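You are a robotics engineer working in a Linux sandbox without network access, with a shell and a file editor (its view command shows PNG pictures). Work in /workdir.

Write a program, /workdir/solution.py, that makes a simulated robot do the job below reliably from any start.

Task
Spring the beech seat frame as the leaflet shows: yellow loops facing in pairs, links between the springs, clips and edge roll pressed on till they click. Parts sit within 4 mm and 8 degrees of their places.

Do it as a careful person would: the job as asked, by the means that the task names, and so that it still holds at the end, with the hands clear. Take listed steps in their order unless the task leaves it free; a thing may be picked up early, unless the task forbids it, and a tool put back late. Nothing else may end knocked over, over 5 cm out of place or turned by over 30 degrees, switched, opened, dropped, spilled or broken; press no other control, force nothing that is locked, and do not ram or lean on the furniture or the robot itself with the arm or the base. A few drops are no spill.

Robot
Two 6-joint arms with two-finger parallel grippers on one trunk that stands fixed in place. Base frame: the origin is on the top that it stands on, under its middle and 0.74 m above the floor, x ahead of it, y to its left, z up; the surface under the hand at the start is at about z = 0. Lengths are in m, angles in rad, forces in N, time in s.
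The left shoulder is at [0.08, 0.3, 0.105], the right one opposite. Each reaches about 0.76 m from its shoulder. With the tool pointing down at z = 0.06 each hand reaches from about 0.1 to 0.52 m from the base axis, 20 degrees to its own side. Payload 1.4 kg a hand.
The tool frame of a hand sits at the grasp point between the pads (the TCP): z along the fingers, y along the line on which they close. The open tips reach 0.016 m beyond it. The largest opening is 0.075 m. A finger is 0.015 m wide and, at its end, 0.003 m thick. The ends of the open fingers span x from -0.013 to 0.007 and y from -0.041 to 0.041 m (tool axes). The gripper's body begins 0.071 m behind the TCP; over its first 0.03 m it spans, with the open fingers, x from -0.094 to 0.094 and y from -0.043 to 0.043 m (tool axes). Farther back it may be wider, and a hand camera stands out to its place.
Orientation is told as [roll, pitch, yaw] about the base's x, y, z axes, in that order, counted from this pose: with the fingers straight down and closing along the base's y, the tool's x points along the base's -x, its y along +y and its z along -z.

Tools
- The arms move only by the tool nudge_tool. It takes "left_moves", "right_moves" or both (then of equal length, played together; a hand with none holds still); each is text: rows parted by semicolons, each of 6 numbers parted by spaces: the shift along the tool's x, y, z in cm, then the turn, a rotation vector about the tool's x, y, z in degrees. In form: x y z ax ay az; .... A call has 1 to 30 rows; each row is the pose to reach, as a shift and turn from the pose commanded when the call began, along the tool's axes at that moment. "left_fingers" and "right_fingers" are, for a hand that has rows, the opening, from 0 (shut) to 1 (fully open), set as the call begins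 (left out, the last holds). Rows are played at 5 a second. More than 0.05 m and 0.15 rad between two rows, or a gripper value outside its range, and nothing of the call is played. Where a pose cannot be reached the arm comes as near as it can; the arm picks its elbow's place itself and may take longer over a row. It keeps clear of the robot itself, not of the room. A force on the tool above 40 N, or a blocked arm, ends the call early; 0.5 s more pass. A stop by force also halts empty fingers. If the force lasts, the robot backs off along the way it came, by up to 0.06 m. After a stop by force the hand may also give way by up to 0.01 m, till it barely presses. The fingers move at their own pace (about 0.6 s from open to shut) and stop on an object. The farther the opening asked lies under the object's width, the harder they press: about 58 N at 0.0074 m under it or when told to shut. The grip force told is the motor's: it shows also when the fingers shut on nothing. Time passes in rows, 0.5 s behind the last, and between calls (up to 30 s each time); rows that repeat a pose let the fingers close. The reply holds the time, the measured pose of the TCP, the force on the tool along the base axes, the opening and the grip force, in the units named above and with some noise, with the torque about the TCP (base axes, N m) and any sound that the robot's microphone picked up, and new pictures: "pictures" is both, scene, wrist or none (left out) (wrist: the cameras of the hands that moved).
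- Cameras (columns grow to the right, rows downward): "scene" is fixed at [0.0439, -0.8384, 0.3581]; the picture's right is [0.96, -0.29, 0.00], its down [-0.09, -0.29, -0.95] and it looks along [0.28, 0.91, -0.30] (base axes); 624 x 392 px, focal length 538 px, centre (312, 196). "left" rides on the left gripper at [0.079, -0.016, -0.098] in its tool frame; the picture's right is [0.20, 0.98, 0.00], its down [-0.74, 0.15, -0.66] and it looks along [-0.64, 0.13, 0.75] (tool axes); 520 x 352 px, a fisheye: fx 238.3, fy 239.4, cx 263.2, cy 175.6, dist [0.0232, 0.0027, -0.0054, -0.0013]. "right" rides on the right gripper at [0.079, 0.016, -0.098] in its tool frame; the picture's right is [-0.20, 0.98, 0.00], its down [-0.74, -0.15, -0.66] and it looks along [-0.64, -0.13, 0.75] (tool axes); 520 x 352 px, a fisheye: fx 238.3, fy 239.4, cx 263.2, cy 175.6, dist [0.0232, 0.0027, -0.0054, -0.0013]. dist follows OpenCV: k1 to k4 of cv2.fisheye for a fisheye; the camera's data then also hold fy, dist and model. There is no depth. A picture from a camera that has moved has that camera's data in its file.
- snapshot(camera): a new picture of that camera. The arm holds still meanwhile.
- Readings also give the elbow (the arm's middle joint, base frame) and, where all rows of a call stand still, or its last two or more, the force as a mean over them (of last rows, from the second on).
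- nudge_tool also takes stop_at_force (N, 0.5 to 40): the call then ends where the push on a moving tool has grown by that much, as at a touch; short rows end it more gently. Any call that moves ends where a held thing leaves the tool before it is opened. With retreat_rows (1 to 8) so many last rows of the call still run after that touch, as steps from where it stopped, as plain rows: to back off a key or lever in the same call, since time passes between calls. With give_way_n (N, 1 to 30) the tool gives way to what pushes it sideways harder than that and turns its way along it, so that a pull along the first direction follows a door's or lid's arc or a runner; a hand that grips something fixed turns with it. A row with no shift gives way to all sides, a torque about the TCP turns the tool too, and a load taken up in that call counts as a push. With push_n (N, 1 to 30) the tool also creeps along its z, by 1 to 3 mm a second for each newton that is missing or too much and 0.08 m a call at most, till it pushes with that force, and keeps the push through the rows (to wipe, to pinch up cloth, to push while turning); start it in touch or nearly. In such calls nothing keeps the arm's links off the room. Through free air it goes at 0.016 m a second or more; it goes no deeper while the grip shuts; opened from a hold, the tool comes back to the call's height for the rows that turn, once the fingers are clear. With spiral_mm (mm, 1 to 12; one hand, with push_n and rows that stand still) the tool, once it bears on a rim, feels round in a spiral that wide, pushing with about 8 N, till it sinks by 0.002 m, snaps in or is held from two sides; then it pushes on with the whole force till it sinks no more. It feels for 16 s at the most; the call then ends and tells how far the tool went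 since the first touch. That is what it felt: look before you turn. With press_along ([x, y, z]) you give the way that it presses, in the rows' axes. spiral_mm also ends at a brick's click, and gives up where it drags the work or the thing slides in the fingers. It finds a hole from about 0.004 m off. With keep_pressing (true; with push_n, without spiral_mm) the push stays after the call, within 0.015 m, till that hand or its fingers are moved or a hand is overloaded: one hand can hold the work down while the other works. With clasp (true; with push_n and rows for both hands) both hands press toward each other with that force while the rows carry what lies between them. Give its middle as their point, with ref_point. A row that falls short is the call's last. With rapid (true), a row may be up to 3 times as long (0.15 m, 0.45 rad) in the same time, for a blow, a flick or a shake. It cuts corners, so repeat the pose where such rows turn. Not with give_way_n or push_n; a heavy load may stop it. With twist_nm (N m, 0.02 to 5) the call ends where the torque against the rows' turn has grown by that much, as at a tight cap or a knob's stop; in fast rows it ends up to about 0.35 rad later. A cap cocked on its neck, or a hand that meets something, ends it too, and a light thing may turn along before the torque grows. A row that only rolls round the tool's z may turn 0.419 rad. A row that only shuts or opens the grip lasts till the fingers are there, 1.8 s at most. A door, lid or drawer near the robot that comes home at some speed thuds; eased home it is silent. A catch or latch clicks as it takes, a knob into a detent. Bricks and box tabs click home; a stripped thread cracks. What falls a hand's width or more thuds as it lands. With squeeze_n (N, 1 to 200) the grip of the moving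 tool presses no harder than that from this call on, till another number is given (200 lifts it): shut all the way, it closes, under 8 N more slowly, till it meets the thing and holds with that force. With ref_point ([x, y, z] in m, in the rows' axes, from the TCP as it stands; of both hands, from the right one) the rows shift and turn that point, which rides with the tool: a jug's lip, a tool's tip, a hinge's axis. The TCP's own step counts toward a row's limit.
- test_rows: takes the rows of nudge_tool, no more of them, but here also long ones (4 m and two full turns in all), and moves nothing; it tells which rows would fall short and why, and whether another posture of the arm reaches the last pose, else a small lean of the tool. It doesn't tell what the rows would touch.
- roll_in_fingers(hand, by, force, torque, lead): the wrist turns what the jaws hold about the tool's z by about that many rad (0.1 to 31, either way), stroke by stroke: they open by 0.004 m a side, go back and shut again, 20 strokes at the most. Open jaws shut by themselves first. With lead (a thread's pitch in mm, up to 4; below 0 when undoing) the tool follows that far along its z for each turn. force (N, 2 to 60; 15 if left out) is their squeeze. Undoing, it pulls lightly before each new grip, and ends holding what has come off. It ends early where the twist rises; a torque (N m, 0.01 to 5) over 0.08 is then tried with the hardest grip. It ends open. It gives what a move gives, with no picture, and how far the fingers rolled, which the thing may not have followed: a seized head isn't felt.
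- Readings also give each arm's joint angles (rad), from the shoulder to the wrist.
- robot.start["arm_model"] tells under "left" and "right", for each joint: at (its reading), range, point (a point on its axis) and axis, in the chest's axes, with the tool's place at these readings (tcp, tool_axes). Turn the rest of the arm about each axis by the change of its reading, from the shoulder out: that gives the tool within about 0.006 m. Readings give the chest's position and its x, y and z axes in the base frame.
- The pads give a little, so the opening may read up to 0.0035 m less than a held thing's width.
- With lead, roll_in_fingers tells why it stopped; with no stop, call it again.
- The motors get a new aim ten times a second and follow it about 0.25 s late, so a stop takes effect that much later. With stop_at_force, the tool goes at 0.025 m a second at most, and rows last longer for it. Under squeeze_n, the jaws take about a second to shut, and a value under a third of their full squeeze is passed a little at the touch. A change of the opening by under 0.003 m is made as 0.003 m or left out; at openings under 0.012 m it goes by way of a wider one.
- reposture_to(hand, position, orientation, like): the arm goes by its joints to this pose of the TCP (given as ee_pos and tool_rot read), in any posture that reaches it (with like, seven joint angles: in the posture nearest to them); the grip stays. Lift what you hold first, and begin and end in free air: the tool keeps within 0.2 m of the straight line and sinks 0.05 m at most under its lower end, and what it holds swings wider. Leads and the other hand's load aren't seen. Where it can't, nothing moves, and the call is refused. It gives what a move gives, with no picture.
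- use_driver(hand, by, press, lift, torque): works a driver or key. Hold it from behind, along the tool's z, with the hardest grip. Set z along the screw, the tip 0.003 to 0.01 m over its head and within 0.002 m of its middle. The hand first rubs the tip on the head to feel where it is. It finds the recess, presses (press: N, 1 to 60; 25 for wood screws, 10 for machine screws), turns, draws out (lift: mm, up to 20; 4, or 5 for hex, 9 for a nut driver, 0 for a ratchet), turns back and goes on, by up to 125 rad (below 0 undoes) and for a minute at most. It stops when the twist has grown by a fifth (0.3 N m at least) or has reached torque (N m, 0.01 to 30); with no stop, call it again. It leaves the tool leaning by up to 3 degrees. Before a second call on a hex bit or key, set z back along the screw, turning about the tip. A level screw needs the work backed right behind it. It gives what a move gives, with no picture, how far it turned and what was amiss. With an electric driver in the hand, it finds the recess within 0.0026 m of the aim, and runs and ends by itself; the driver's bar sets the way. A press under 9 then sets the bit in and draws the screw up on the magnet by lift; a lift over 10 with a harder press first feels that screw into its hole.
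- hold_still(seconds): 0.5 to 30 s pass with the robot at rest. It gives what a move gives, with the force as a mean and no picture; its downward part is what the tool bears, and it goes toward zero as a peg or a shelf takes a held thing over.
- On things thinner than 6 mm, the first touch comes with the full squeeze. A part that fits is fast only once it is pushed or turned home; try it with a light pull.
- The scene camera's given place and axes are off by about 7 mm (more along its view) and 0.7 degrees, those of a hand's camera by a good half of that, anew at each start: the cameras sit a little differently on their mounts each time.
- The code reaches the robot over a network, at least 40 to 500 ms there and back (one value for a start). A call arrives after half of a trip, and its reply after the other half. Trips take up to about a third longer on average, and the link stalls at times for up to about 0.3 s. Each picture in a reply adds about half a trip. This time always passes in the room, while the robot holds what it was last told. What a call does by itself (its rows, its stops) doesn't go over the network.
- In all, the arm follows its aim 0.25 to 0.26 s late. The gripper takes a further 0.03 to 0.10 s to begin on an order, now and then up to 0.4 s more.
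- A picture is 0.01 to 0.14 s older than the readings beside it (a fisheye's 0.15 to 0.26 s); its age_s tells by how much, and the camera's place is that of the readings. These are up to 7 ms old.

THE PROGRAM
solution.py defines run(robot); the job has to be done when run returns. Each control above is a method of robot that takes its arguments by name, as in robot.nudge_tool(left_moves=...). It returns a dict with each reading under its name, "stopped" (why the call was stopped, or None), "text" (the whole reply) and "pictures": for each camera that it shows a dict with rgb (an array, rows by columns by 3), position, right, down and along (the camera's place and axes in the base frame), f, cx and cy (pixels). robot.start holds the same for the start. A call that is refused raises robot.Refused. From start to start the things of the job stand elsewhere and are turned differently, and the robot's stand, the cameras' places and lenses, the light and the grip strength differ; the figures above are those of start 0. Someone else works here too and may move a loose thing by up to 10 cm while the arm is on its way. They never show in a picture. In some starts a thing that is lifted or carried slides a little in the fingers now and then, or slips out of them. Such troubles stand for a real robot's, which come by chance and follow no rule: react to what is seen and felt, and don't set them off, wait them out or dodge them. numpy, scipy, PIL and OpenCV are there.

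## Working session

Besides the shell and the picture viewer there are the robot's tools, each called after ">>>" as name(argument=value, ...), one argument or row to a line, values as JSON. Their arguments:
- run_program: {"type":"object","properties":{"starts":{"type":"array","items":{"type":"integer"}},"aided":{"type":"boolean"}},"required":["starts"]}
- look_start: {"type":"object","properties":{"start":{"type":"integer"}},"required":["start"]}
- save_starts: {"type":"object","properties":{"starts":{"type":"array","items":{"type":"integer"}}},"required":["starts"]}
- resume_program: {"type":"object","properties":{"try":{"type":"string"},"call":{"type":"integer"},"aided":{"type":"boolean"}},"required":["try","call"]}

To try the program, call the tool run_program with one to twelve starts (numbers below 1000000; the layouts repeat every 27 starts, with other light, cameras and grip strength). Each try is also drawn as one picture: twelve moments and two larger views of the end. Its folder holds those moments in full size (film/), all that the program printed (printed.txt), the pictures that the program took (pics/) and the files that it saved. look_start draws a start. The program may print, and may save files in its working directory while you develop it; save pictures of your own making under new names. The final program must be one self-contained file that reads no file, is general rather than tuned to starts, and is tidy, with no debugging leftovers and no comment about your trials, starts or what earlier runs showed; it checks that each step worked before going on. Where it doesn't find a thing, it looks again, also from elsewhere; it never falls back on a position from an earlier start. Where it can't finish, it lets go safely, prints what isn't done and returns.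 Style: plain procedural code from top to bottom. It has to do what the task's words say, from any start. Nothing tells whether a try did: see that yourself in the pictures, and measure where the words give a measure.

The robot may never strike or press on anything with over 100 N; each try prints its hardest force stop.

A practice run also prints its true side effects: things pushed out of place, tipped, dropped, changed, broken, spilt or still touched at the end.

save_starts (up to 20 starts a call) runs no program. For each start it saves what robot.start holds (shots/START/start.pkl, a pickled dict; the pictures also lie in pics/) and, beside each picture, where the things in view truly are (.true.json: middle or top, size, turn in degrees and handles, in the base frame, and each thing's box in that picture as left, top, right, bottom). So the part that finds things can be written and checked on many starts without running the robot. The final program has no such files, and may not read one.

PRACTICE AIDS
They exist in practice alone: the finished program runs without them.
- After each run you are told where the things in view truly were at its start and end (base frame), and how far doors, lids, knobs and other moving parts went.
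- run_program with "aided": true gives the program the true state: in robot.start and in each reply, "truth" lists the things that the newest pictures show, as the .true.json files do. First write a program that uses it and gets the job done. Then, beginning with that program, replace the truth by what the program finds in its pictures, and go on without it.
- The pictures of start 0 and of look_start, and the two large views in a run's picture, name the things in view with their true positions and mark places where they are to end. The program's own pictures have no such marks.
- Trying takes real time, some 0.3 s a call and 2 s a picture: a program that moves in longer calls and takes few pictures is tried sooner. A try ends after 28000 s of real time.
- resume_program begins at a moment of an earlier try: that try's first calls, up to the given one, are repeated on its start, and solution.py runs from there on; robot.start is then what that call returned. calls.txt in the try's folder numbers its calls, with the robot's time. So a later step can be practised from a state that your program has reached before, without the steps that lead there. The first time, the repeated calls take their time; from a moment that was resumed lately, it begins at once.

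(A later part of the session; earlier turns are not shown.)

```bash
cd /workdir && cat src/c_sight.py src/d_calib.py
```

```text
# ---------------------------------------------------------------- pictures

def ramp(value, low, high):
    return np.clip((value - low) / (high - low), 0, 1)


def colour_classes(rgb):
    """How much each pixel is of each material, judged against the green of the table."""
    logs = np.log(cv2.GaussianBlur(rgb, (0, 0), 0.7) + 4)
    hue = np.dstack([logs[..., 0] - logs[..., 1], logs[..., 2] - logs[..., 1], logs[..., 1]])
    green = np.array([-0.19, -0.17, 4.7])
    for spread in (0.13, 0.08, 0.06):
        alike = (length(hue[..., :2] - green[:2]) < spread) & (hue[..., 2] > 3.6)
        if alike.sum() > 500:
            green = np.median(hue[alike], axis=0)
    red, blue, light = np.moveaxis(hue - green, -1, 0).astype(np.float32)
    lit = ramp(light, -1.5, -1.1)
    warm = ramp(red - blue, 0.15, 0.4)
    table = ramp(np.hypot(red, blue), 0.2, 0.08) * lit
    lemon = -blue - 1.2 * red
    yellow = ramp(lemon, -0.2, 0.0) * ramp(red, 0.05, 0.2) * ramp(light + 2.5 * np.maximum(lemon, 0), -0.3, 0.0)
    scarlet = ramp(red + 0.5 * blue, 0.45, 0.75)
    sky = ramp(blue - red, 0.03, 0.18) * ramp(blue, 0.08, 0.2) * lit
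    steel = cv2.GaussianBlur(np.where(yellow > 0.5, 0.3, np.maximum(blue, -0.2) - 0.16 * light), (0, 0), 0.8)
    streak = cv2.morphologyEx(steel, cv2.MORPH_TOPHAT, cv2.getStructuringElement(cv2.MORPH_ELLIPSE, (15, 15)))
    white = ramp(red - blue + 0.15 * light, 0.42, 0.17) * ramp(red + blue, 0.1, 0.22) * (1 - sky) * ramp(light, -1.1, -0.7)
    return dict(table=table, yellow=yellow, red=scarlet, blue=sky, dark=ramp(light, -0.05, -0.5),
                wood=warm * (1 - scarlet) * (1 - yellow) * lit, white=white,
                wire=ramp(streak, 0.02, 0.08) * ramp(light - 2 * yellow, 0.3, 0), streak=cv2.GaussianBlur(streak, (0, 0), 1),
                hole=ramp(light, 0.2, -0.5))


def camera_pose(picture):
    pose = shift(*picture['position'])
    u, _, vt = np.linalg.svd(np.array([picture['right'], picture['down'], picture['along']]).T)
    pose[:3, :3] = u @ vt
    return pose


def make_view(picture, camera):
    rgb = picture['rgb'].astype(np.float32)
    return dict(camera=camera, rgb=rgb, colours=colour_classes(rgb), dist=np.array(picture['dist']),
                focal=np.array([picture['f'], picture['fy']]), centre=np.array([picture['cx'], picture['cy']]))


def project(view, points):
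    local = (points - view['camera'][:3, 3]) @ view['camera'][:3, :3]
    radius = np.maximum(np.hypot(local[..., 0], local[..., 1]), 1e-9)
    angle = np.arctan2(radius, local[..., 2])
    square = np.minimum(angle, 1.25) ** 2
    bent = angle * (1 + square * np.polyval(view['dist'][::-1], square))
    return local[..., :2] * (bent / radius)[..., None] * view['focal'] + view['centre']


def sample(image, pixels):
    pixels = pixels.astype(np.float32)
    return cv2.remap(image, pixels[..., 0], pixels[..., 1], cv2.INTER_LINEAR)


# ---------------------------------------------------------------- outlines

def rim(view, corners, spacing=2.5):
    """Points along the silhouette of a convex piece, and their tangents."""
    rays = unit(corners - view['camera'][:3, 3])
    ahead = unit(rays.mean(0))
    across = unit(np.cross(view['camera'][:3, 1], ahead))
    plane = np.c_[rays @ across, rays @ np.cross(ahead, across)] / np.maximum(rays @ ahead, 0.01)[:, None]
    order = cv2.convexHull(plane.astype(np.float32), returnPoints=False)[:, 0]
    order = np.r_[order, order[0]]
    arc = np.r_[0, np.cumsum(length(np.diff(rays[order], axis=0)))]
    count = max(8, int(arc[-1] * view['focal'][0] / spacing))
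    stops = (np.arange(count) + 0.5) * arc[-1] / count
    leg = np.searchsorted(arc, stops) - 1
    tangents = corners[order[leg + 1]] - corners[order[leg]]
    share = (stops - arc[leg]) / (arc[leg + 1] - arc[leg])
    return corners[order[leg]] + tangents * share[:, None], unit(tangents)


def paint(mask, view, shape, pose):
    """Mark the pixels that a shape covers."""
    for corners in shape.get('pieces', ()):
        loop = project(view, rim(view, apply(pose, corners), 2.0)[0])
        cv2.fillPoly(mask, [np.round(loop * 16).astype(np.int32)], 1, shift=4)
    if 'line' in shape:
        line = apply(pose, shape['line'])
        thick = int(2 * WIRE * view['focal'][0] / length(line - view['camera'][:3, 3]).min() + 1)
        cv2.polylines(mask, [np.round(project(view, line) * 16).astype(np.int32)], False, 1, min(thick, 30), shift=4)
    return mask


def blank(view):
    return np.zeros(view['rgb'].shape[:2], np.uint8)


def blind_spot(view, tool, width):
    """Pixels outside the lens's circle or taken up by the hand."""
    rows, columns = np.indices(view['rgb'].shape[:2])
    mask = (np.hypot(columns - view['centre'][0], rows - view['centre'][1]) > 1.07 * view['focal'][0]).astype(np.uint8)
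    return paint(paint(mask, view, GRIPPER_BODY, tool), view, finger_shape(width), tool)


def clear_pixels(view, covers=()):
    """Where neither the lens's rim, the hand, nor one of the given things is in the way."""
    mask = view['blind'].copy()
    for shape, pose in covers:
        paint(mask, view, shape, pose)
    return 1 - cv2.dilate(mask, np.ones((5, 5), np.uint8))


def edge_model(view, shape, pose, clear, reach):
    """Visible edge points of a shape: place, pixel, outward normal and material. Holes are left out while the search is wide."""
    groups = []
    if 'line' in shape:
        line = apply(pose, shape['line'])
        groups.append(((line, unit(np.gradient(line, axis=0))), 'streak'))
    groups += [(rim(view, apply(pose, corners)), shape['colour']) for corners in shape.get('pieces', ())]
    groups += [(rim(view, apply(pose, corners), 1.8), colour) for corners, colour in shape.get('details', ())
               if colour != 'hole' or reach <= 4]
    points = np.concatenate([edge[0] for edge, _ in groups])
    tangents = np.concatenate([edge[1] for edge, _ in groups])
    colours = np.concatenate([[colour] * len(edge[0]) for edge, colour in groups])
    pixels = project(view, points)
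    along = unit(project(view, points + 1e-5 * tangents) - pixels)
    normals = np.c_[along[:, 1], -along[:, 0]]
    keep = sample(clear.astype(np.float32), pixels[None])[0] > 0.9
    if len(shape.get('pieces', ())) > 1:
        own = paint(blank(view), view, shape, pose).astype(np.float32)
        keep &= (sample(own, (pixels + 1.7 * normals)[None])[0] < 0.3) | (colours != shape['colour'])
    return points[keep], pixels[keep], normals[keep], colours[keep]


def find_edges(view, pixels, normals, colours, reach, clear):
    """Offset along each normal to where the material ends, or to the middle of a wire, and how plain that is."""
    steps = np.arange(-reach - 2, reach + 2.1, 0.5)
    probes = pixels[:, None] + normals[:, None] * steps[:, None]
    profile = sample(view['rgb'], probes)
    material = np.zeros(probes.shape[:2], np.float32)
    for colour in set(colours):
        material[colours == colour] = sample(view['colours'][colour], probes[colours == colour])
    slope = length(profile[:, 5:-3] - profile[:, 3:-5])
    drop = np.clip(material[:, :-8] - material[:, 8:], 0, 1)
    wire = colours == 'streak'
    slope[wire], drop[wire] = 200 * material[wire, 4:-4], ramp(material[wire, 4:-4], 0.03, 0.12)
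    drop *= sample(clear.astype(np.float32), probes)[:, 4:-4]
    steps = steps[4:-4]
    peaks = (slope[:, 1:-1] >= slope[:, :-2]) & (slope[:, 1:-1] >= slope[:, 2:])
    plain = (np.minimum(slope / 15, 1) * drop)[:, 1:-1] * peaks
    best = np.argmax(plain * np.sqrt(slope[:, 1:-1]) / (1 + (steps[1:-1] / reach) ** 2), axis=1)
    rows = np.arange(len(best))
    before, at, after = (slope[rows, best + k] for k in range(3))
    offset = steps[best + 1] + 0.25 * np.clip((after - before) / np.maximum(2 * at - before - after, 1e-3), -1, 1)
    return offset, ramp(plain[rows, best], 0.12, 0.4)


def fit(views, shape, guess, spread, covers=(), reaches=(9, 6, 4, 3, 2, 2), about=None):
    """Refine a pose on the shape's edges.

    spread holds the guess's uncertainty (three shifts, three turns) in the axes of the pose 'about'.
    Returns the pose, how many edge points were expected and seen, their ratio, and the covariance in those axes.
    """
    about = guess if about is None else about
    local, spread = inv(about) @ guess, np.array(spread)
    clears = [clear_pixels(view, covers) for view in views]
    nudges = [from_vector(1e-5 * row) for row in np.eye(6)]
    change = np.zeros(6)
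    for reach in reaches:
        base = about @ from_vector(change)
        slopes, offsets, weights = [], [], []
        for view, clear in zip(views, clears):
            points, pixels, normals, colours = edge_model(view, shape, base @ local, clear, reach)
            if len(points) < 3:
                continue
            offset, weight = find_edges(view, pixels, normals, colours, reach, clear)
            moved = np.array([project(view, apply(base @ nudge @ inv(base), points)) for nudge in nudges])
            slopes.append(np.einsum('knd,nd->nk', moved - pixels, normals) / 1e-5 * spread)
            offsets.append(offset)
            weights.append(weight)
        if not slopes:
            return dict(pose=guess, expected=0, seen=0, share=0.0, covariance=np.diag(spread ** 2))
        slopes, offsets, weights = (np.concatenate(x) for x in (slopes, offsets, weights))
        step = np.zeros(6)
        for scale in np.geomspace(reach / 1.5, reach / 5, 4):
            weight = weights / (1 + ((offsets - slopes @ step) / scale) ** 2) / max(1.0, reach / 3) ** 2
            information = slopes.T * weight @ slopes + np.eye(6)
            step = np.linalg.solve(information, slopes.T * weight @ offsets - change / spread)
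        change = to_vector(from_vector(change) @ from_vector(step * spread))
    seen = np.sum((np.abs(offsets - slopes @ step) < 1.0) & (weights > 0.3))
    return dict(pose=about @ from_vector(change) @ local, expected=len(offsets), seen=seen, share=seen / len(offsets),
                covariance=np.linalg.inv(information) * np.outer(spread, spread))


# ---------------------------------------------------------------- searching

CELL, MAP_CORNER = 0.003, np.array([-0.1, -0.81])
MAP_POINTS = MAP_CORNER + CELL * np.stack(np.meshgrid(np.arange(300), np.arange(540)), axis=-1)
RANDOM = np.random.default_rng(0)


def evidence(view, colour):
    """1 where a colour shows, -1 where another does, 0 where the picture tells nothing."""
    return (2 * view['colours'][colour] - 1) * (1 - view['blind']).astype(np.float32)


def overhead(view, colour, height):
    """The evidence for a colour on a level plane, as a map."""
    return sample(evidence(view, colour), project(view, np.dstack([MAP_POINTS, np.full(MAP_POINTS.shape[:2], height)])))


def patches(view, colour, height, area):
    """Middles of the patches of a colour on a level plane that are larger than an area."""
    _, _, stats, middles = cv2.connectedComponentsWithStats((overhead(view, colour, height) > 0).astype(np.uint8))
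    return MAP_CORNER + CELL * middles[1:][stats[1:, cv2.CC_STAT_AREA] * CELL ** 2 > area]


def spots(view, shape):
    return patches(view, shape['key'][0], shape['key'][1][2], shape['area'])


def overlap(view, shape, pose):
    """How well a shape's silhouette and the patch of its colour there cover each other, up to 1."""
    own = paint(blank(view), view, shape, pose)
    near = cv2.dilate(own, np.ones((13, 13), np.uint8)) > view['blind']
    shown = view['colours'][shape['colour']][near]
    return np.minimum(shown, own[near]).sum() / (np.maximum(shown, own[near]).sum() + 20)


def best_match(view, shape, spot):
    """The level pose near a spot that agrees best with a shape's marks, and its score up to 1."""
    images = {colour: cv2.GaussianBlur(evidence(view, colour), (0, 0), 0.7) for colour in shape['marks']}
    key, scatter = np.array(shape['key'][1]) * (1, 1, 0), np.array([shape['scatter'], shape['scatter'], 0.2])
    tries = np.c_[spot + scatter[:2] * RANDOM.normal(size=(1500, 2)), RANDOM.uniform(-np.pi, np.pi, 1500)]
    for shrink in (0.5, 0.25, 0.12, 0.06, 0.03):
        heading, scores = np.exp(1j * tries[:, 2:]), 0
        for colour, marks in shape['marks'].items():
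            places = (marks - key)[:, :2] @ (1, 1j) * heading + tries[:, :1] + 1j * tries[:, 1:2]
            points = np.dstack([places.real, places.imag, np.broadcast_to(marks[:, 2], places.shape)])
            scores = scores + sample(images[colour], project(view, points)).mean(1) / len(images)
        best = tries[np.argsort(-scores)[:25]]
        tries = np.r_[best, np.repeat(best, 20, axis=0) + shrink * scatter * RANDOM.normal(size=(500, 3))]
    return flat(*best[0]) @ shift(*-key), scores.max()


# ---------------------------------------------------------------- where the hands truly are

# One Kalman filter holds, for each arm, six joint offsets and the errors of its base and its tool,
# and then the frame's x, y and yaw.
ARM_ERRORS = {'left': slice(0, 18), 'right': slice(18, 36)}
ARM_SPREAD = [0.04] * 6 + [0.012] * 3 + [0.02] * 3 + [0.001] * 3 + [0.005] * 3
BELIEF = dict(mean=np.zeros(39), covariance=np.diag(np.square(ARM_SPREAD * 2 + [1.0] * 3)))
ARMS = {side: dict(sag=np.zeros(6)) for side in SIDES}


def arm_errors(side, mean):
    errors = mean[ARM_ERRORS[side]]
    return errors[:6], shift(*BASE[side]) @ from_vector(errors[6:12]) @ shift(*-BASE[side]), from_vector(errors[12:])


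def true_tool(side, q, mean=None):
    """Pose of the TCP at these joint readings."""
    offsets, base, tool = arm_errors(side, BELIEF['mean'] if mean is None else mean)
    return base @ forward(side, q + offsets) @ tool


def joints_for(side, tools):
    """Joint readings at which the TCP truly has these poses."""
    offsets, base, tool = arm_errors(side, BELIEF['mean'])
    return inverse(side, inv(base) @ tools @ inv(tool)) - offsets


def joint_range(side):
    """The readings between which the joints can move."""
    offsets = BELIEF['mean'][ARM_ERRORS[side]][:6]
    return JOINT_LOW + np.maximum(-offsets - 0.035, 0), JOINT_HIGH - np.maximum(offsets - 0.035, 0)


def margin(side, tools):
    """How far the arm stays from its joint stops and from a stretched elbow at these poses (rad)."""
    q, (low, high) = joints_for(side, tools), joint_range(side)
    return np.minimum(np.minimum(q - low, high - q).min(-1), q[..., 2] - ELBOW_BEND - 0.2)


def frame_pose():
    return flat(*BELIEF['mean'][-3:])


def doubt_frame(metres, radians):
    BELIEF['covariance'][-3:, -3:] += np.diag(np.square([metres, metres, radians]))


def doubt_arm(side):
    BELIEF['covariance'][ARM_ERRORS[side], ARM_ERRORS[side]] += np.diag(np.square(ARM_SPREAD)) * 0.01


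def aim(view):
    """Give a view its camera's pose by the present belief."""
    view['tool'] = true_tool(view['side'], view['q'])
    view['camera'] = view['tool'] @ ARMS[view['side']]['mount']
    return view


def learn(view, found):
    """Update the belief from a fit of the frame about the camera; False where it doesn't agree."""
    side, seen = view['side'], inv(view['camera']) @ found['pose']
    noise = found['covariance'] + np.diag(np.square([0.0005] * 3 + [0.002] * 3))
    prior, covariance = BELIEF['mean'], BELIEF['covariance']
    mean = prior
    for _ in range(3):
        misses = np.array([to_vector(seen @ inv(flat(*m[-3:])) @ true_tool(side, view['q'], m) @ ARMS[side]['mount'])
                           for m in np.r_[[mean], mean + 1e-5 * np.eye(39)]])
        slopes = (misses[1:] - misses[0]).T / 1e-5
        surprise, weights = slopes @ (mean - prior) - misses[0], np.linalg.inv(slopes @ covariance @ slopes.T + noise)
        gain = covariance @ slopes.T @ weights
        mean = prior + gain @ surprise
    log('learn', side, 'chi %.1f' % (surprise @ weights @ surprise), 'share %.2f' % found['share'], found['seen'])  # dev
    if surprise @ weights @ surprise > 45:
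        return False
    BELIEF.update(mean=mean, covariance=covariance - gain @ slopes @ covariance)
    return True
```

```bash
cd /workdir && cat src/e_plan.py src/f_move.py
```

```text
# ---------------------------------------------------------------- choosing arm and grasp

HOVER, TIGHT, NEVER = 0.035, 0.008, 100.0
HAND = np.r_[border(0.096, 0.045, -0.068), border(0.104, 0.045, -0.1), border(0.04, 0.077, -0.06) - (0.032, 0, 0)]
TRUNK = [ring(0, 0, 0.6, 0.06)] + [piece + BASE[side] * (1, 1, 0) for side in SIDES for piece in
                                   (box(-0.04, 0.04, -0.102, 0.102, 0, 0.055), ring(0, 0, 0.17, 0.056), ring(0, 0, 0.6, 0.045))]


def opening_for(width, play=0.014):
    return min(width + play, 0.075)


def finger_points(width):
    """Points on the outer edges of both fingers."""
    levels = np.array([0.0158, 0.012, 0.006, 0, -0.01, -0.025, -0.04])
    front, _, outer, back, heel = (np.interp(-levels, -FINGER[:, 0], column) for column in FINGER.T[1:])
    return np.concatenate([np.c_[x, side * (width / 2 + y), levels] for side in (-1, 1) for x, y in ((front, outer), (back, heel))])


def grasps_of(shape):
    """The ways to hold a part: the tool's pose on it, the width held, and a penalty."""
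    grasps, own = [], relief([(shape, shift(0.4))])
    for place, width, penalty in shape['grips']:
        for half in (0, np.pi):
            for lean in np.radians(np.arange(-45, 46, 5)):
                tool = place @ turn(2, half) @ turn(1, -lean) @ TOOL_DOWN @ shift(0.001, 0, -0.009)
                tool[2, 3] += shape['tips'] - apply(tool, finger_points(width))[:, 2].min()
                if (clearance(own, shift(0.4) @ tool, HAND) > -0.005
                        and clearance(own, shift(0.4) @ tool, finger_points(opening_for(width) + 0.004)) > 0):
                    grasps.append(dict(tool=tool, width=width, penalty=penalty + (lean / 0.6) ** 2))
    return grasps


def turning_grasps(shape):
    """Ways to hold a clip or link by its ends from any side, the fingers' ends at its middle, so that it can be rolled upright."""
    (place, width, penalty), middle = shape['grips'][1], shift(*shape['pieces'][0].mean(0))
    return [dict(tool=middle @ place @ turn(2, half) @ turn(1, lean) @ TOOL_DOWN @ shift(-0.0014, 0, -0.0155), width=width,
                 penalty=penalty + 3) for half in (0, np.pi) for lean in np.radians(np.arange(-180, 180, 5))]


def to_cells(points):
    return (points[..., :2] - MAP_CORNER) / CELL


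def solids(shape):
    return shape['pieces'] if 'pieces' in shape else [shape['line'][k:k + 5] + WIRE * UP for k in range(0, 196, 4)]


def footprint(shape, spare):
    """Points that cover the underside of a shape and a little more."""
    corners = np.concatenate(solids(shape))
    return np.concatenate([border(*(np.abs(corners[:, :2]).max(0) + spare) * scale, corners[:, 2].min(), 60) for scale in (1, 0.6, 0.2)])


def relief(things):
    """Height map of these things and of the robot's trunk."""
    heights = np.zeros(MAP_POINTS.shape[:2], np.float32)
    pieces = [apply(pose, corners) for shape, pose in things for corners in solids(shape)]
    for corners in sorted(pieces + TRUNK, key=lambda corners: corners[:, 2].max()):
        cv2.fillConvexPoly(heights, cv2.convexHull(np.round(to_cells(corners)).astype(np.int32)), corners[:, 2].max())
    return cv2.dilate(heights, np.ones((3, 3), np.uint8))


def height_under(heights, points):
    cells = np.clip(np.round(to_cells(points)).astype(int), 0, np.array(heights.shape[::-1]) - 1)
    return heights[cells[..., 1], cells[..., 0]]


def clearance(heights, poses, points):
    """For each pose, the least height of its points over a map."""
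    points = points @ poses[..., :3, :3].swapaxes(-1, -2) + poses[..., None, :3, 3]
    return (points[..., 2] - height_under(heights, points)).min(-1)


def effort(poses, grasps, heights):
    """How awkward each grasp is at each of a part's poses, as an array by arm, pose and grasp."""
    costs = np.zeros((2, len(poses), len(grasps)))
    for k, grasp in enumerate(grasps):
        tools = np.array(poses) @ grasp['tool']
        hand = np.r_[HAND, finger_points(opening_for(grasp['width']))]
        body, fingers = clearance(heights, tools, HAND), clearance(heights, tools, finger_points(opening_for(grasp['width'], TIGHT)))
        costs[:, :, k] = (grasp['penalty'] + NEVER * (np.minimum(body, fingers) < 0.001) + ramp(body, 0.012, 0)
                          + 4 * (clearance(heights, tools, hand) < 0.001)
                          + 3 * ramp(clearance(WORLD['unknown'], tools, hand), 0, -0.03))
        for arm, side in enumerate(SIDES):
            spare = np.minimum(margin(side, tools), margin(side, shift(z=HOVER) @ tools) + 0.03)
            costs[arm, :, k] += NEVER * (spare < 0.07) + ramp(spare, 0.3, 0.07)
    return costs


def alike(shape, pose):
    """The poses in which a part looks the same."""
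    return [pose @ turn(2, yaw) for yaw in np.arange(0, 6, shape['period'])]


def free_places(shape, heights):
    """Poses on the bare table where a part could be set down."""
    poses = np.array([flat(*place) for place in RANDOM.uniform((0.1, -0.7, -np.pi), (0.55, 0.7, np.pi), (4000, 3))])
    return poses[clearance(np.maximum(heights, WORLD['unknown']), poses, footprint(shape, 0.02) * (1, 1, 0)) >= 0][:400]


def board_places(lying, heights):
    """Poses on the bare top of the board, where the hand has room to lean, in which a part could be laid this way."""
    spread = np.array([0.055, 0.09, np.pi])
    poses = np.array([WORLD['board'] @ flat(*place, BOARD_TOP) for place in RANDOM.uniform(-spread, spread, (2000, 3))])
    under = np.array([height_under(heights, apply(pose, footprint(lying, -0.002))) for pose in poses])
    return poses[np.abs(under - BOARD_TOP).max(1) < 0.001][:60] @ lying['lie']


# ---------------------------------------------------------------- moving

SESSION = dict(clicks=0)
SHAKE = np.array([5, 13, -10, 8, 8, 7]) * 1e-3  # how far friction holds each joint behind its aim
FADE = (2, 1.7, 1.4, 1.2, 1, 0.8, 0.6, 0)
STIFFNESS = np.array([80, 80, 80, 10, 10, 10])
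CARRY = 0.125


def read_pose(reply, side):
    pose = shift(*reply[side + '_ee_pos'])
    pose[:3, :3] = Rotation.from_euler('xyz', reply[side + '_tool_rot']).as_matrix()
    return pose @ TOOL_DOWN


def listen(reply):
    """Keep count of the parts that have been heard to snap in and not to pop out again."""
    sounds = str(reply.get('heard', ''))
    SESSION['clicks'] += sounds.count('snap') - sounds.count('pop')
    return reply


def note(reply):
    SESSION['reply'] = listen(reply)
    for side, arm in ARMS.items():
        arm.update(q=inverse(side, read_pose(reply, side)), width=reply[side + '_grip_width'])
    return reply


def tool_now(side):
    return true_tool(side, ARMS[side]['q'])


def anchor(side):
    """Order the present posture outright, so that the arm's aim is known again."""
    pose = forward(side, ARMS[side]['q']) @ TOOL_DOWN
    try:
        reply = SESSION['robot'].reposture_to(hand=side, position=list(pose[:3, 3]), like=SESSION['reply'][side + '_joint angles'],
                                              orientation=list(Rotation.from_matrix(pose[:3, :3]).as_euler('xyz')))
    except SESSION['robot'].Refused:
        return
    ARMS[side].update(command=ARMS[side]['q'], adrift=False)
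    note(reply)


def rows_needed(poses, step):
    steps = np.array([to_vector(inv(a) @ b) for a, b in zip(poses, poses[1:])])
    return max(1, int(np.ceil(len(steps) * max(length(steps[:, :3]).max(), length(steps[:, 3:]).max() / 3) / step)))


def play(side, commands, opening=None, **options):
    """Send joint aims as rows; False where the robot cut the move short."""
    arm, rows = ARMS[side], []
    for before, after in zip([arm['command'], *commands], commands):
        count = rows_needed([forward(side, q) for q in np.linspace(before, after, 3)], 0.047)
        rows += list(np.linspace(before, after, count + 1)[1:])
    if opening is not None:
        options[side + '_fingers'] = opening / 0.075
    for part in np.array_split(rows, (len(rows) + 29) // 30):
        start = inv(forward(side, arm['command']))
        moves = [to_vector(start @ forward(side, q)) * np.repeat([100, 180 / np.pi], 3) for q in part]
        options[side + '_moves'] = '; '.join(' '.join(f'{number:.4f}' for number in move) for move in moves)
        try:
            reply = note(SESSION['robot'].nudge_tool(**options))
        except SESSION['robot'].Refused:
            return False
        arm['command'] = part[-1]
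        if reply['stopped'] or 'out of reach' in reply['text']:
            arm.update(command=arm['q'], adrift=True)
            return False
    return True


def follow(side, path, shaken, fade=FADE, **options):
    """Run through postures. The aims of the last ones swing to and fro, and then ever less, which frees the joints of their friction."""
    sizes = np.r_[np.zeros(len(path) - shaken), np.full(shaken, 2), fade]
    swings = np.outer(sizes * (-1.0) ** np.arange(len(sizes), 0, -1), SHAKE)
    aims = np.array([*path, *[path[-1]] * len(fade)]) - ARMS[side]['sag'] + swings
    return play(side, np.clip(aims, JOINT_LOW, JOINT_HIGH), **options)


def line(side, start, goal, step):
    """Postures along a straight line."""
    change, count = to_vector(inv(start) @ goal), rows_needed([start, goal], step)
    return list(joints_for(side, np.array([start @ from_vector(change * (k + 1) / count) for k in range(count)])))


def slide(side, *goals, step=0.004, **options):
    """Move the tool exactly along straight lines."""
    path = [q for start, goal in zip([tool_now(side), *goals], goals) for q in line(side, start, goal, step)]
    return follow(side, path, len(path), **options)


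def lift(side, height=HOVER):
    return slide(side, shift(z=height) @ tool_now(side), step=0.007, fade=(0,))


def learn_sag(side, goal):
    """Take part of the miss at a pose in free air for the arm's sag."""
    ARMS[side]['sag'] = np.clip(ARMS[side]['sag'] + 0.35 * (ARMS[side]['q'] - joints_for(side, goal)), -0.008, 0.008)


def to_polar(side, pose):
    """Heading, radius and height about the arm's base, then the tool's roll, pitch and yaw from that heading."""
    x, y = pose[:2, 3] - BASE[side][:2]
    roll, pitch, yaw = Rotation.from_matrix((pose @ TOOL_DOWN)[:3, :3]).as_euler('xyz')
    return np.array([np.arctan2(y, x), np.hypot(x, y), pose[2, 3], roll, pitch, wrap(yaw - np.arctan2(y, x))])


def from_polar(side, polar):
    heading, radius, height, roll, pitch, yaw = polar
    return flat(*BASE[side][:2], heading) @ flat(radius, 0, yaw, height) @ turn(1, pitch) @ turn(0, roll) @ TOOL_DOWN


def posture_near(side, polar, bend):
    """Joint readings for a polar pose, drawn in as far as it takes to keep the elbow bent."""
    for less in np.arange(0, 0.3, 0.005):
        q = joints_for(side, from_polar(side, polar - less * np.eye(6)[1]))
        if q[2] > ELBOW_BEND + bend:
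            break
    low, high = joint_range(side)
    return np.clip(q, low + 0.03, high - 0.03)


def swing(side, ends, height, radii):
    """Postures between two polar poses, leg by leg: rise, draw in, swing round, reach out and come down."""
    high = [np.r_[end[:2], max(end[2], height), end[3:]] for end in ends]
    drawn = [np.r_[end[0], np.clip(end[1], *radii), end[2:]] for end in high] * int(length((ends[0] - ends[1])[[0, 5]]) > 0.15)
    corners = [(polar, 0.22) for polar in (ends[0], high[0], high[1], ends[1])]
    corners[2:2] = [(polar, 0.6) for polar in drawn]
    legs = []
    for before, after in zip(corners, corners[1:]):
        count = rows_needed([from_polar(side, polar) for polar in np.linspace(before[0], after[0], 5)], 0.04 if legs else 0.025)
        steps = [np.linspace(*pair, count + 1)[1:] for pair in zip(before, after)]
        legs.append([posture_near(side, polar, bend) for polar, bend in zip(*steps)])
    return legs


def clearest_swing(side, goal):
    """The plainest way to a pose on which the hand and its load keep clear of everything."""
    held = held_by(side)
    heights = np.maximum(heights_without(held), WORLD['unknown'])
    points = np.r_[HAND, finger_points(0.05), apply(held['pose'], footprint(held['shape'], 0.012)) if held else HAND]
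    ends, ways = [to_polar(side, tool_now(side)), to_polar(side, goal)], []
    for height in (CARRY, CARRY + 0.06, CARRY + 0.13):
        for radii in ((0.22, 0.33), (0.4, 0.46), (0.18, 0.2)):
            legs = swing(side, ends, height, radii)
            room = clearance(heights, np.array([true_tool(side, q) for leg in legs[1:-1] for q in leg]), points)
            ways.append((np.sum(ramp(room, 0.025, -0.03) - 3 * np.minimum(room, 0)) + 0.2 * len(ways), legs))
            if room.min() > 0.025:
                log('swing', len(ways)) if len(ways) > 1 else None  # dev
                return legs
    log('swing tight', np.round([way[0] for way in ways], 1))  # dev
    return min(ways, key=lambda way: way[0])[1]


def travel(side, goal, exact=False, **options):
    """Go to a pose over the top of everything; False where the robot cut the move short."""
    legs = clearest_swing(side, goal)
    if ARMS[side]['adrift']:
        if not follow(side, legs.pop(0), 0, (0,)):
            return False
        anchor(side)
    return follow(side, [q for leg in legs for q in leg], 0, FADE if exact else (0,), **options)


def set_fingers(side, opening):
    return play(side, [ARMS[side]['command']] * 5, opening)


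def park(side):
    if to_polar(side, tool_now(side))[0] * MIRROR[side] > -0.8:
        travel(side, from_polar(side, (-MIRROR[side], 0.22, 0.16, 0, 0, 0)))


def take_turn(side):
    """Get the other arm out of this one's way."""
    park(SIDES[1 - SIDES.index(side)])


def pushing(side, q, point):
    """How far the joints' aims must lead for the hand to push down on a point with one newton."""
    wrench = np.r_[-UP, np.cross(point - true_tool(side, q)[:3, 3], -UP)]
    return jacobian(side, q).T @ wrench / STIFFNESS


def look(side):
    picture, arm = listen(SESSION['robot'].snapshot(camera=side))['pictures'][side], ARMS[side]
    arm['q'] = inverse(side, camera_pose(picture) @ inv(arm['nominal']))
    view = aim(dict(make_view(picture, None), side=side, q=arm['q']))
    view['blind'] = blind_spot(view, view['tool'], arm['width'])
    return view
```

```bash
cd /workdir && cat src/g_world.py
```

```text
# ---------------------------------------------------------------- finding things

# A part has a shape and a pose on what it rests on: the table, the board, the frame, or the 'left' or 'right' hand.
PARTS = []
WORLD = dict(board=None, unknown=np.zeros(MAP_POINTS.shape[:2]))
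WIDE, NARROW = (12, 9, 6, 4, 3, 2, 2), (5, 3, 2, 2)
LYING = (0.005, 0.005, 0.002, 0.006, 0.006, 0.06)


def base_pose(rest):
    return tool_now(rest) if rest in SIDES else frame_pose() if rest == 'frame' else WORLD['board'] if rest == 'board' else np.eye(4)


def where(part):
    return base_pose(part['rest']) @ part['pose']


def parts_of(shape):
    return [part for part in PARTS if part['shape'] is shape]


def loose(shape):
    return [part for part in parts_of(shape) if part['rest'] == 'table']


def unseated(shape):
    return [part for part in parts_of(shape) if 'seat' not in part]


def held_by(side):
    return next((part for part in PARTS if part['rest'] == side), None)


def add_part(shape, pose, rest, sure=False, fallen=False):
    grasps = grasps_of(shape) + (turning_grasps(shape) if fallen else [])
    PARTS.append(dict(shape=shape, pose=pose, rest=rest, sure=sure, fallen=fallen, grasps=grasps, shunned=np.zeros((2, len(grasps)))))
    return PARTS[-1]


def forget(part):
    PARTS[:] = [other for other in PARTS if other is not part]


def things(*left_out):
    """Shapes and poses of the parts."""
    return [(part['shape'], where(part)) for part in PARTS if not any(part is other for other in left_out)]


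def heights_without(*parts):
    fixtures = [(FRAME, frame_pose())] + [(BOARD, WORLD['board'])] * (WORLD['board'] is not None)
    return relief(fixtures + things(*parts))


def level(pose):
    return flat(*pose[:2, 3], yaw_of(pose))


def lying_like(pose, former):
    """The place and heading of one pose with the height and attitude of another."""
    return level(pose) @ inv(level(former)) @ former


def apart(a, b):
    return length(a[:2, 3] - b[:2, 3])


def find_mount(side, picture):
    """Where the camera sits on the hand, from the open fingers in its picture."""
    nominal = inv(read_pose(SESSION['reply'], side)) @ camera_pose(picture)
    view = make_view(picture, nominal)
    view['blind'] = blank(view)
    view['blind'][245:] = 1
    found = fit([view], finger_shape(ARMS[side]['width']), np.eye(4), [0.004] * 6, reaches=(16, *WIDE), about=nominal)
    log('mount', side, round(found['share'], 2), to_vector(found['pose']) * 1e3)  # dev
    ARMS[side].update(nominal=nominal, mount=inv(found['pose']) @ nominal)


def fit_frame(view, guess, reaches=WIDE):
    return fit([view], FRAME, guess, [0.012] * 3 + [0.04] * 3, things(), reaches, about=view['camera'])


def worth(found):
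    return found['seen'] * found['share'] ** 2


def hunt_frame(view):
    """Fits of the frame wherever this view shows something like it, either way round."""
    matches = [best_match(view, FRAME, spot) for spot in spots(view, FRAME)]
    return [fit_frame(view, pose @ flip) for pose, score in matches if score > 0.15 for flip in (np.eye(4), flat(0, -0.02, np.pi))]


def sight_frame(view):
    """The frame's pose as this view shows it, or None. The arm's errors are learnt from it as well."""
    found = max((fit_frame(aim(view), frame_pose(), reaches) for reaches in (NARROW, WIDE)), key=worth)
    if found['share'] < 0.8:
        others = [other for other in hunt_frame(view) if abs(wrap(yaw_of(other['pose']) - BELIEF['mean'][-1])) < 1.0]
        found = max([found] + others, key=worth)
    if found['share'] < 0.63 or found['seen'] < 40:
        log('no frame', round(found['share'], 2), found['seen'])  # dev
        return None
    if not learn(view, found):
        if found['seen'] < 120 or found['share'] < 0.7:
            return None
        doubt_frame(0.05, 0.2)
        if not learn(view, found):
            doubt_arm(view['side'])
            if not learn(view, found):
                return None
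    return fit([aim(view)], FRAME, frame_pose(), [0.0007] * 3 + [0.003] * 3, things(), NARROW, about=view['camera'])['pose']


def in_front(view, pose):
    """The frame, if it may hide some of a thing at this pose."""
    return [(FRAME, frame_pose())] * int(apart(view['camera'], frame_pose()) < apart(pose, frame_pose()))


def sightings(view, shape):
    """Fits of all things of a shape that lie on the table beside the frame in this view, the best first."""
    finds = []
    for spot in spots(view, shape):
        pose, score = best_match(view, shape, spot)
        if score > 0.45 and np.any(np.abs((inv(frame_pose()) @ pose)[:2, 3] + (0, 0.01)) > (0.16, 0.15)):
            found = fit([view], shape, pose, LYING, in_front(view, pose), NARROW)
            finds += [dict(found, merit=score * found['share'], view=view)] * int(found['share'] > 0.55)
    finds.sort(key=lambda found: -found['merit'])
    return [found for k, found in enumerate(finds) if all(apart(found['pose'], better['pose']) > 0.022 for better in finds[:k])]


def nearest_alike(shape, pose, former):
    return min(alike(shape, pose), key=lambda pose: abs(yaw_of(inv(former) @ pose)))


def note_parts(views, shape):
    """Match the loose parts of a shape in these views with the known ones, or add them; True once all are known.

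    A part's place counts as sure once it has been seen from close by.
    """
    matched = []
    for found in sorted([found for view in views for found in sightings(view, shape)], key=lambda found: -found['merit']):
        pose, camera = level(found['pose']), found['view']['camera']
        near = [part for part in loose(shape) if apart(part['pose'], pose) < 0.045 and (id(part), id(camera)) not in matched]
        if not near and len(parts_of(shape)) < shape['count']:
            log('  found', shape['name'], to_vector(pose)[[0, 1, 5]].round(3), round(found['merit'], 2))  # dev
            near = [add_part(shape, pose, 'table')]
        if near:
            part = min(near, key=lambda part: apart(part['pose'], pose))
            matched.append((id(part), id(camera)))
            if len(views) == 1 and not part['fallen'] and apart(camera, pose) < 1.6 * camera[2, 3] and found['share'] > 0.7:
                log('  sure', shape['name'], to_vector(pose)[[0, 1, 5]].round(3), round(apart(pose, part['pose']) * 1e3), round(found['merit'], 2), round(found['share'], 2))  # dev
                part.update(pose=nearest_alike(shape, pose, part['pose']), sure=True)
    return len(parts_of(shape)) == shape['count']


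def place_board(views):
    """Note where these views show the board with the clips; False where they don't."""
    finds = [found for view in views for found in sightings(view, BOARD)]
    if finds:
        pose = level(max(finds, key=lambda found: found['merit'])['pose'])
        log('  found board', to_vector(pose)[[0, 1, 5]].round(3))  # dev
        for slot in SLOTS if WORLD['board'] is None else ():
            add_part(CLIP, slot, 'board')
        WORLD['board'] = nearest_alike(BOARD, pose, pose if WORLD['board'] is None else WORLD['board'])
    return bool(finds)


def bulk(shape):
    """What is sure to show of a shape; a clip's pins may be sunk in holes."""
    return dict(CLIP, pieces=CLIP['pieces'][:1]) if shape is CLIP else shape


def track(view, shape, guess):
    """The pose of a thing on the table where this view shows it near a guess, else None."""
    found = fit([view], shape, guess, (0.0007, *LYING[1:]) if shape is ROLL else LYING, reaches=WIDE[1:], about=level(guess))
    log('track', shape['name'], round(float(found['share']), 2), int(found['seen']), round(apart(found['pose'], guess) * 1e3))  # dev
    return found['pose'] if found['share'] > (0.45 if found['seen'] > 220 else 0.6) and found['seen'] > 25 else None


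def sight_base(rest, view):
    """The pose of the frame or of the board as a view shows it, or None."""
    if rest == 'frame':
        return sight_frame(view)
    bodies = [(apply(clip['pose'], CLIP['pieces'][0]), 'white') for clip in PARTS if clip['rest'] == 'board']
    pose = track(view, dict(BOARD, details=bodies), WORLD['board'])
    WORLD['board'] = WORLD['board'] if pose is None else level(pose)
    return pose


def fallen_poses(views, shape):
    """For patches of a shape's colour that are no known part, each way it might lie there: its score and pose, the best first."""
    views = [dict(view, blind=1 - clear_pixels(view, [thing for thing in things() if thing[0] is shape])) for view in views]
    ground, finds = heights_without(*PARTS), []
    for view, lying, top in product(views, shape['lies'], (0, BOARD_TOP, FRAME_TOP)):
        for spot in patches(view, shape['colour'], top + lying['middle'], 0.0002) if top >= lying['sunk'] else ():
            if length(spot - view['camera'][:2, 3]) < 0.3 and np.abs(height_under(ground, ring(*spot, 0, 0.006)) - top).min() < 0.001:
                pose = max((flat(*spot, yaw, top) for yaw in np.arange(24) * np.pi / 12), key=lambda pose: overlap(view, lying, pose))
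                fits = [fit([other], lying, pose, (*LYING[:5], 0.15), reaches=WIDE[2:]) for other in views]
                scores = [overlap(other, lying, found['pose']) + found['share'] for other, found in zip(views, fits)]
                finds.append((np.mean(scores) / 2, shift(z=top) @ level(fits[np.argmax(scores)]['pose']) @ lying['lie']))
    return sorted(finds, key=lambda find: -find[0])


def note_fallen(view, shape):
    """Where this view hints at a part that has fallen, look at it from two sides and note how it lies; True once all are known."""
    for hinted, hint in fallen_poses([view], shape)[:1]:
        if hinted > 0.45:
            views = list(islice(look_around(level(hint) @ turn(2, RANDOM.uniform(-0.5, 0.5))), 2))
            for score, pose in fallen_poses(views, shape)[:1]:
                log('FALLEN', shape['name'], round(hinted, 2), round(score, 2), pose[:3, 3], pose[2, :3].round(), round(yaw_of(pose), 2))  # dev
                if score > 0.55:
                    add_part(shape, pose, 'table', True, True)
    return len(parts_of(shape)) >= shape['count']


def refit(part, view, base):
    """The pose of a part on the frame or on the board, which this view shows at the pose 'base'; None where it isn't seen."""
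    shape, on_board = part['shape'], part['rest'] == 'board'
    spread = [0.0005] * 3 + [0.01] * 3 if on_board else [0.002] * 3 + [0.03] * 3
    found = fit([view], bulk(shape), base @ part['pose'], spread, reaches=NARROW)
    if found['share'] < 0.45:
        log('NOT THERE', shape['name'], round(found['share'], 2), found['expected'])  # dev
        if shape is CLIP:
            if 'seat' not in part and found['expected'] > 20:
                part.update(pose=where(part), rest='table', sure=False, fallen=True)
            return None
        found = fit([view], shape, base @ part['pose'], [0.006] * 3 + [0.15] * 3, reaches=(20, 16, *WIDE))
        if found['share'] < 0.65 or found['seen'] < 30:
            return None
    log('relocate', round(found['share'], 2), found['seen'], (to_vector(inv(base @ part['pose']) @ found['pose']) * 1e3).round(1))  # dev
    if not on_board:
        part['pose'] = inv(base) @ found['pose']
    return found['pose']


def relocate(part, view):
    """A resting part's pose as a close view shows it. Where it doesn't, None; a frame or board that has gone is then searched for."""
    if part['rest'] == 'table':
        pose = track(view, bulk(part['shape']), part['pose'])
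        part.update(sure=pose is not None, pose=part['pose'] if pose is None else lying_like(pose, part['pose']))
        return pose
    base = sight_base(part['rest'], view)
    if base is None:
        find_base(part['rest'])
        return None
    return refit(part, view, base)


def vantage(side, point, roll):
    """A tool pose from which the camera has a point well in view."""
    yaw = np.arctan2(*(point - BASE[side][:2])[::-1]) + roll
    polar = to_polar(side, flat(*point, yaw, CARRY) @ shift(-0.09) @ TOOL_DOWN)
    return from_polar(side, np.r_[polar[0], np.clip(polar[1], 0.2, 0.4), polar[2:5], np.clip(polar[5], -1.8, 1.8)])


def look_around(pose):
    """Views of a place from two sides, then of the rest of the table, nearest places first."""
    grid = [flat(x, y, 0) for x in (0.25, 0.5) for y in np.linspace(-0.6, 0.6, 7)]
    for k, place in enumerate([pose, pose @ turn(2, np.pi / 2)] + sorted(grid, key=lambda place: apart(place, pose))):
        side = SIDES[int(place[1, 3] < 0)]
        heading = np.arctan2(*(place[:2, 3] - BASE[side][:2])[::-1])
        tool = vantage(side, place[:2, 3], wrap(yaw_of(place) + np.pi / 2 - heading, np.pi) if k < 2 else 0)
        if k == 0 or clearance(WORLD['unknown'], tool, np.r_[HAND, finger_points(0.075)]) > 0:
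            take_turn(side)
            travel(side, tool, True, opening=None if held_by(side) else 0.075)
            yield look(side)


def search(shape, near, fallen=False):
    """Look for missing parts of a shape until all are found. Clips and links that have fallen may lie any way up."""
    log('SEARCH', shape['name'], near[:2, 3], fallen)  # dev
    for view in look_around(level(near)):
        if note_fallen(view, shape) if shape is CLIP or shape is LINK and fallen else note_parts([view], shape):
            return


def find_base(rest):
    """Look for the frame or the board until a view shows it: that view and its pose there, or None."""
    log('FIND', rest)  # dev
    for view in look_around(frame_pose() if base_pose(rest) is None else base_pose(rest)):
        base = None if base_pose(rest) is None else sight_base(rest, view)
        if base is None and rest == 'board' and place_board([view]):
            base = sight_base(rest, view)
        if base is not None:
            return view, base
    return None


def make_sure(shape):
    """Look from close by at those loose parts of a shape whose places aren't sure; one that isn't there is searched for."""
    for _ in range(2 * shape['count']):
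        part = next((part for part in loose(shape) if not part['sure']), None)
        if part is None:
            return
        for view in () if part['fallen'] else islice(look_around(part['pose']), 2):
            note_parts([view], shape)
            if part['sure']:
                break
        else:
            forget(part)
            search(shape, part['pose'], part['fallen'])


def survey():
    """Views of the whole table from high up, taken by the two hands in turn."""
    tour = [(55, -90), (0, -90), (-45, -90), (-40, 0), (30, 0)]
    views = []
    for k in range(len(tour)):
        for side, first in zip(SIDES, (0, 2)):
            heading, roll = -MIRROR[side] * np.radians(tour[(first + k) % len(tour)])
            radius, height, lean = (0.25, 0.43, 0.38) if roll else (0.17, 0.37, 0)
            wrist = flat(*BASE[side][:2], heading) @ shift(radius, 0, height) @ turn(1, -0.38) @ turn(2, roll) @ turn(1, lean)
            travel(side, wrist @ TOOL_DOWN @ shift(*WRIST_TO_TCP), opening=0.075)
            views.append(look(side))
    return views


def calibrate(views):
    """Find the frame and learn both arms' errors from it; the views gain some close ones. False where there is no frame."""
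    finds, more = [found for view in views for found in hunt_frame(view)], look_around(shift(0.35))
    while not any(found['share'] > 0.7 and found['seen'] > 150 for found in finds):
        view = next(more, None)
        if view is None:
            return False
        views.append(view)
        finds = hunt_frame(view)
    pose = max(finds, key=worth)['pose']
    BELIEF['mean'][-3:] = *pose[:2, 3], yaw_of(pose)
    for view in views:
        sight_frame(view)
    for side in SIDES:
        take_turn(side)
        for roll in (-1.3, 0, 1.3):
            travel(side, vantage(side, frame_pose()[:2, 3], roll))
            views.append(look(side))
            sight_frame(views[-1])
    return True


def map_obstacles(views):
    """Take whatever the views show to be neither bare table nor a known thing for an obstacle, the higher the wider it is.

    A margin round the robot's columns counts as one, too.
    """
    bare = np.max([overhead(view, 'table', 0) for view in views], axis=0) > 0
    known = cv2.dilate(heights_without(), np.ones((15, 15), np.uint8)) > 0
    depth = CELL * (cv2.distanceTransform((~(bare | known)).astype(np.uint8), cv2.DIST_L2, 3) - 2)
    columns = np.any([length(MAP_POINTS - BASE[side][:2]) < 0.075 for side in SIDES], axis=0)
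    WORLD['unknown'] = np.clip(1.7 * depth, 0.17 * columns, 0.6)


def take_stock(views):
    """Note the parts that the views show, and what else rises from the table."""
    views = [aim(view) for view in views]
    for shape in (SPRING, LINK, ROLL):
        note_parts(views, shape)
    place_board(views)
    map_obstacles(views)
```

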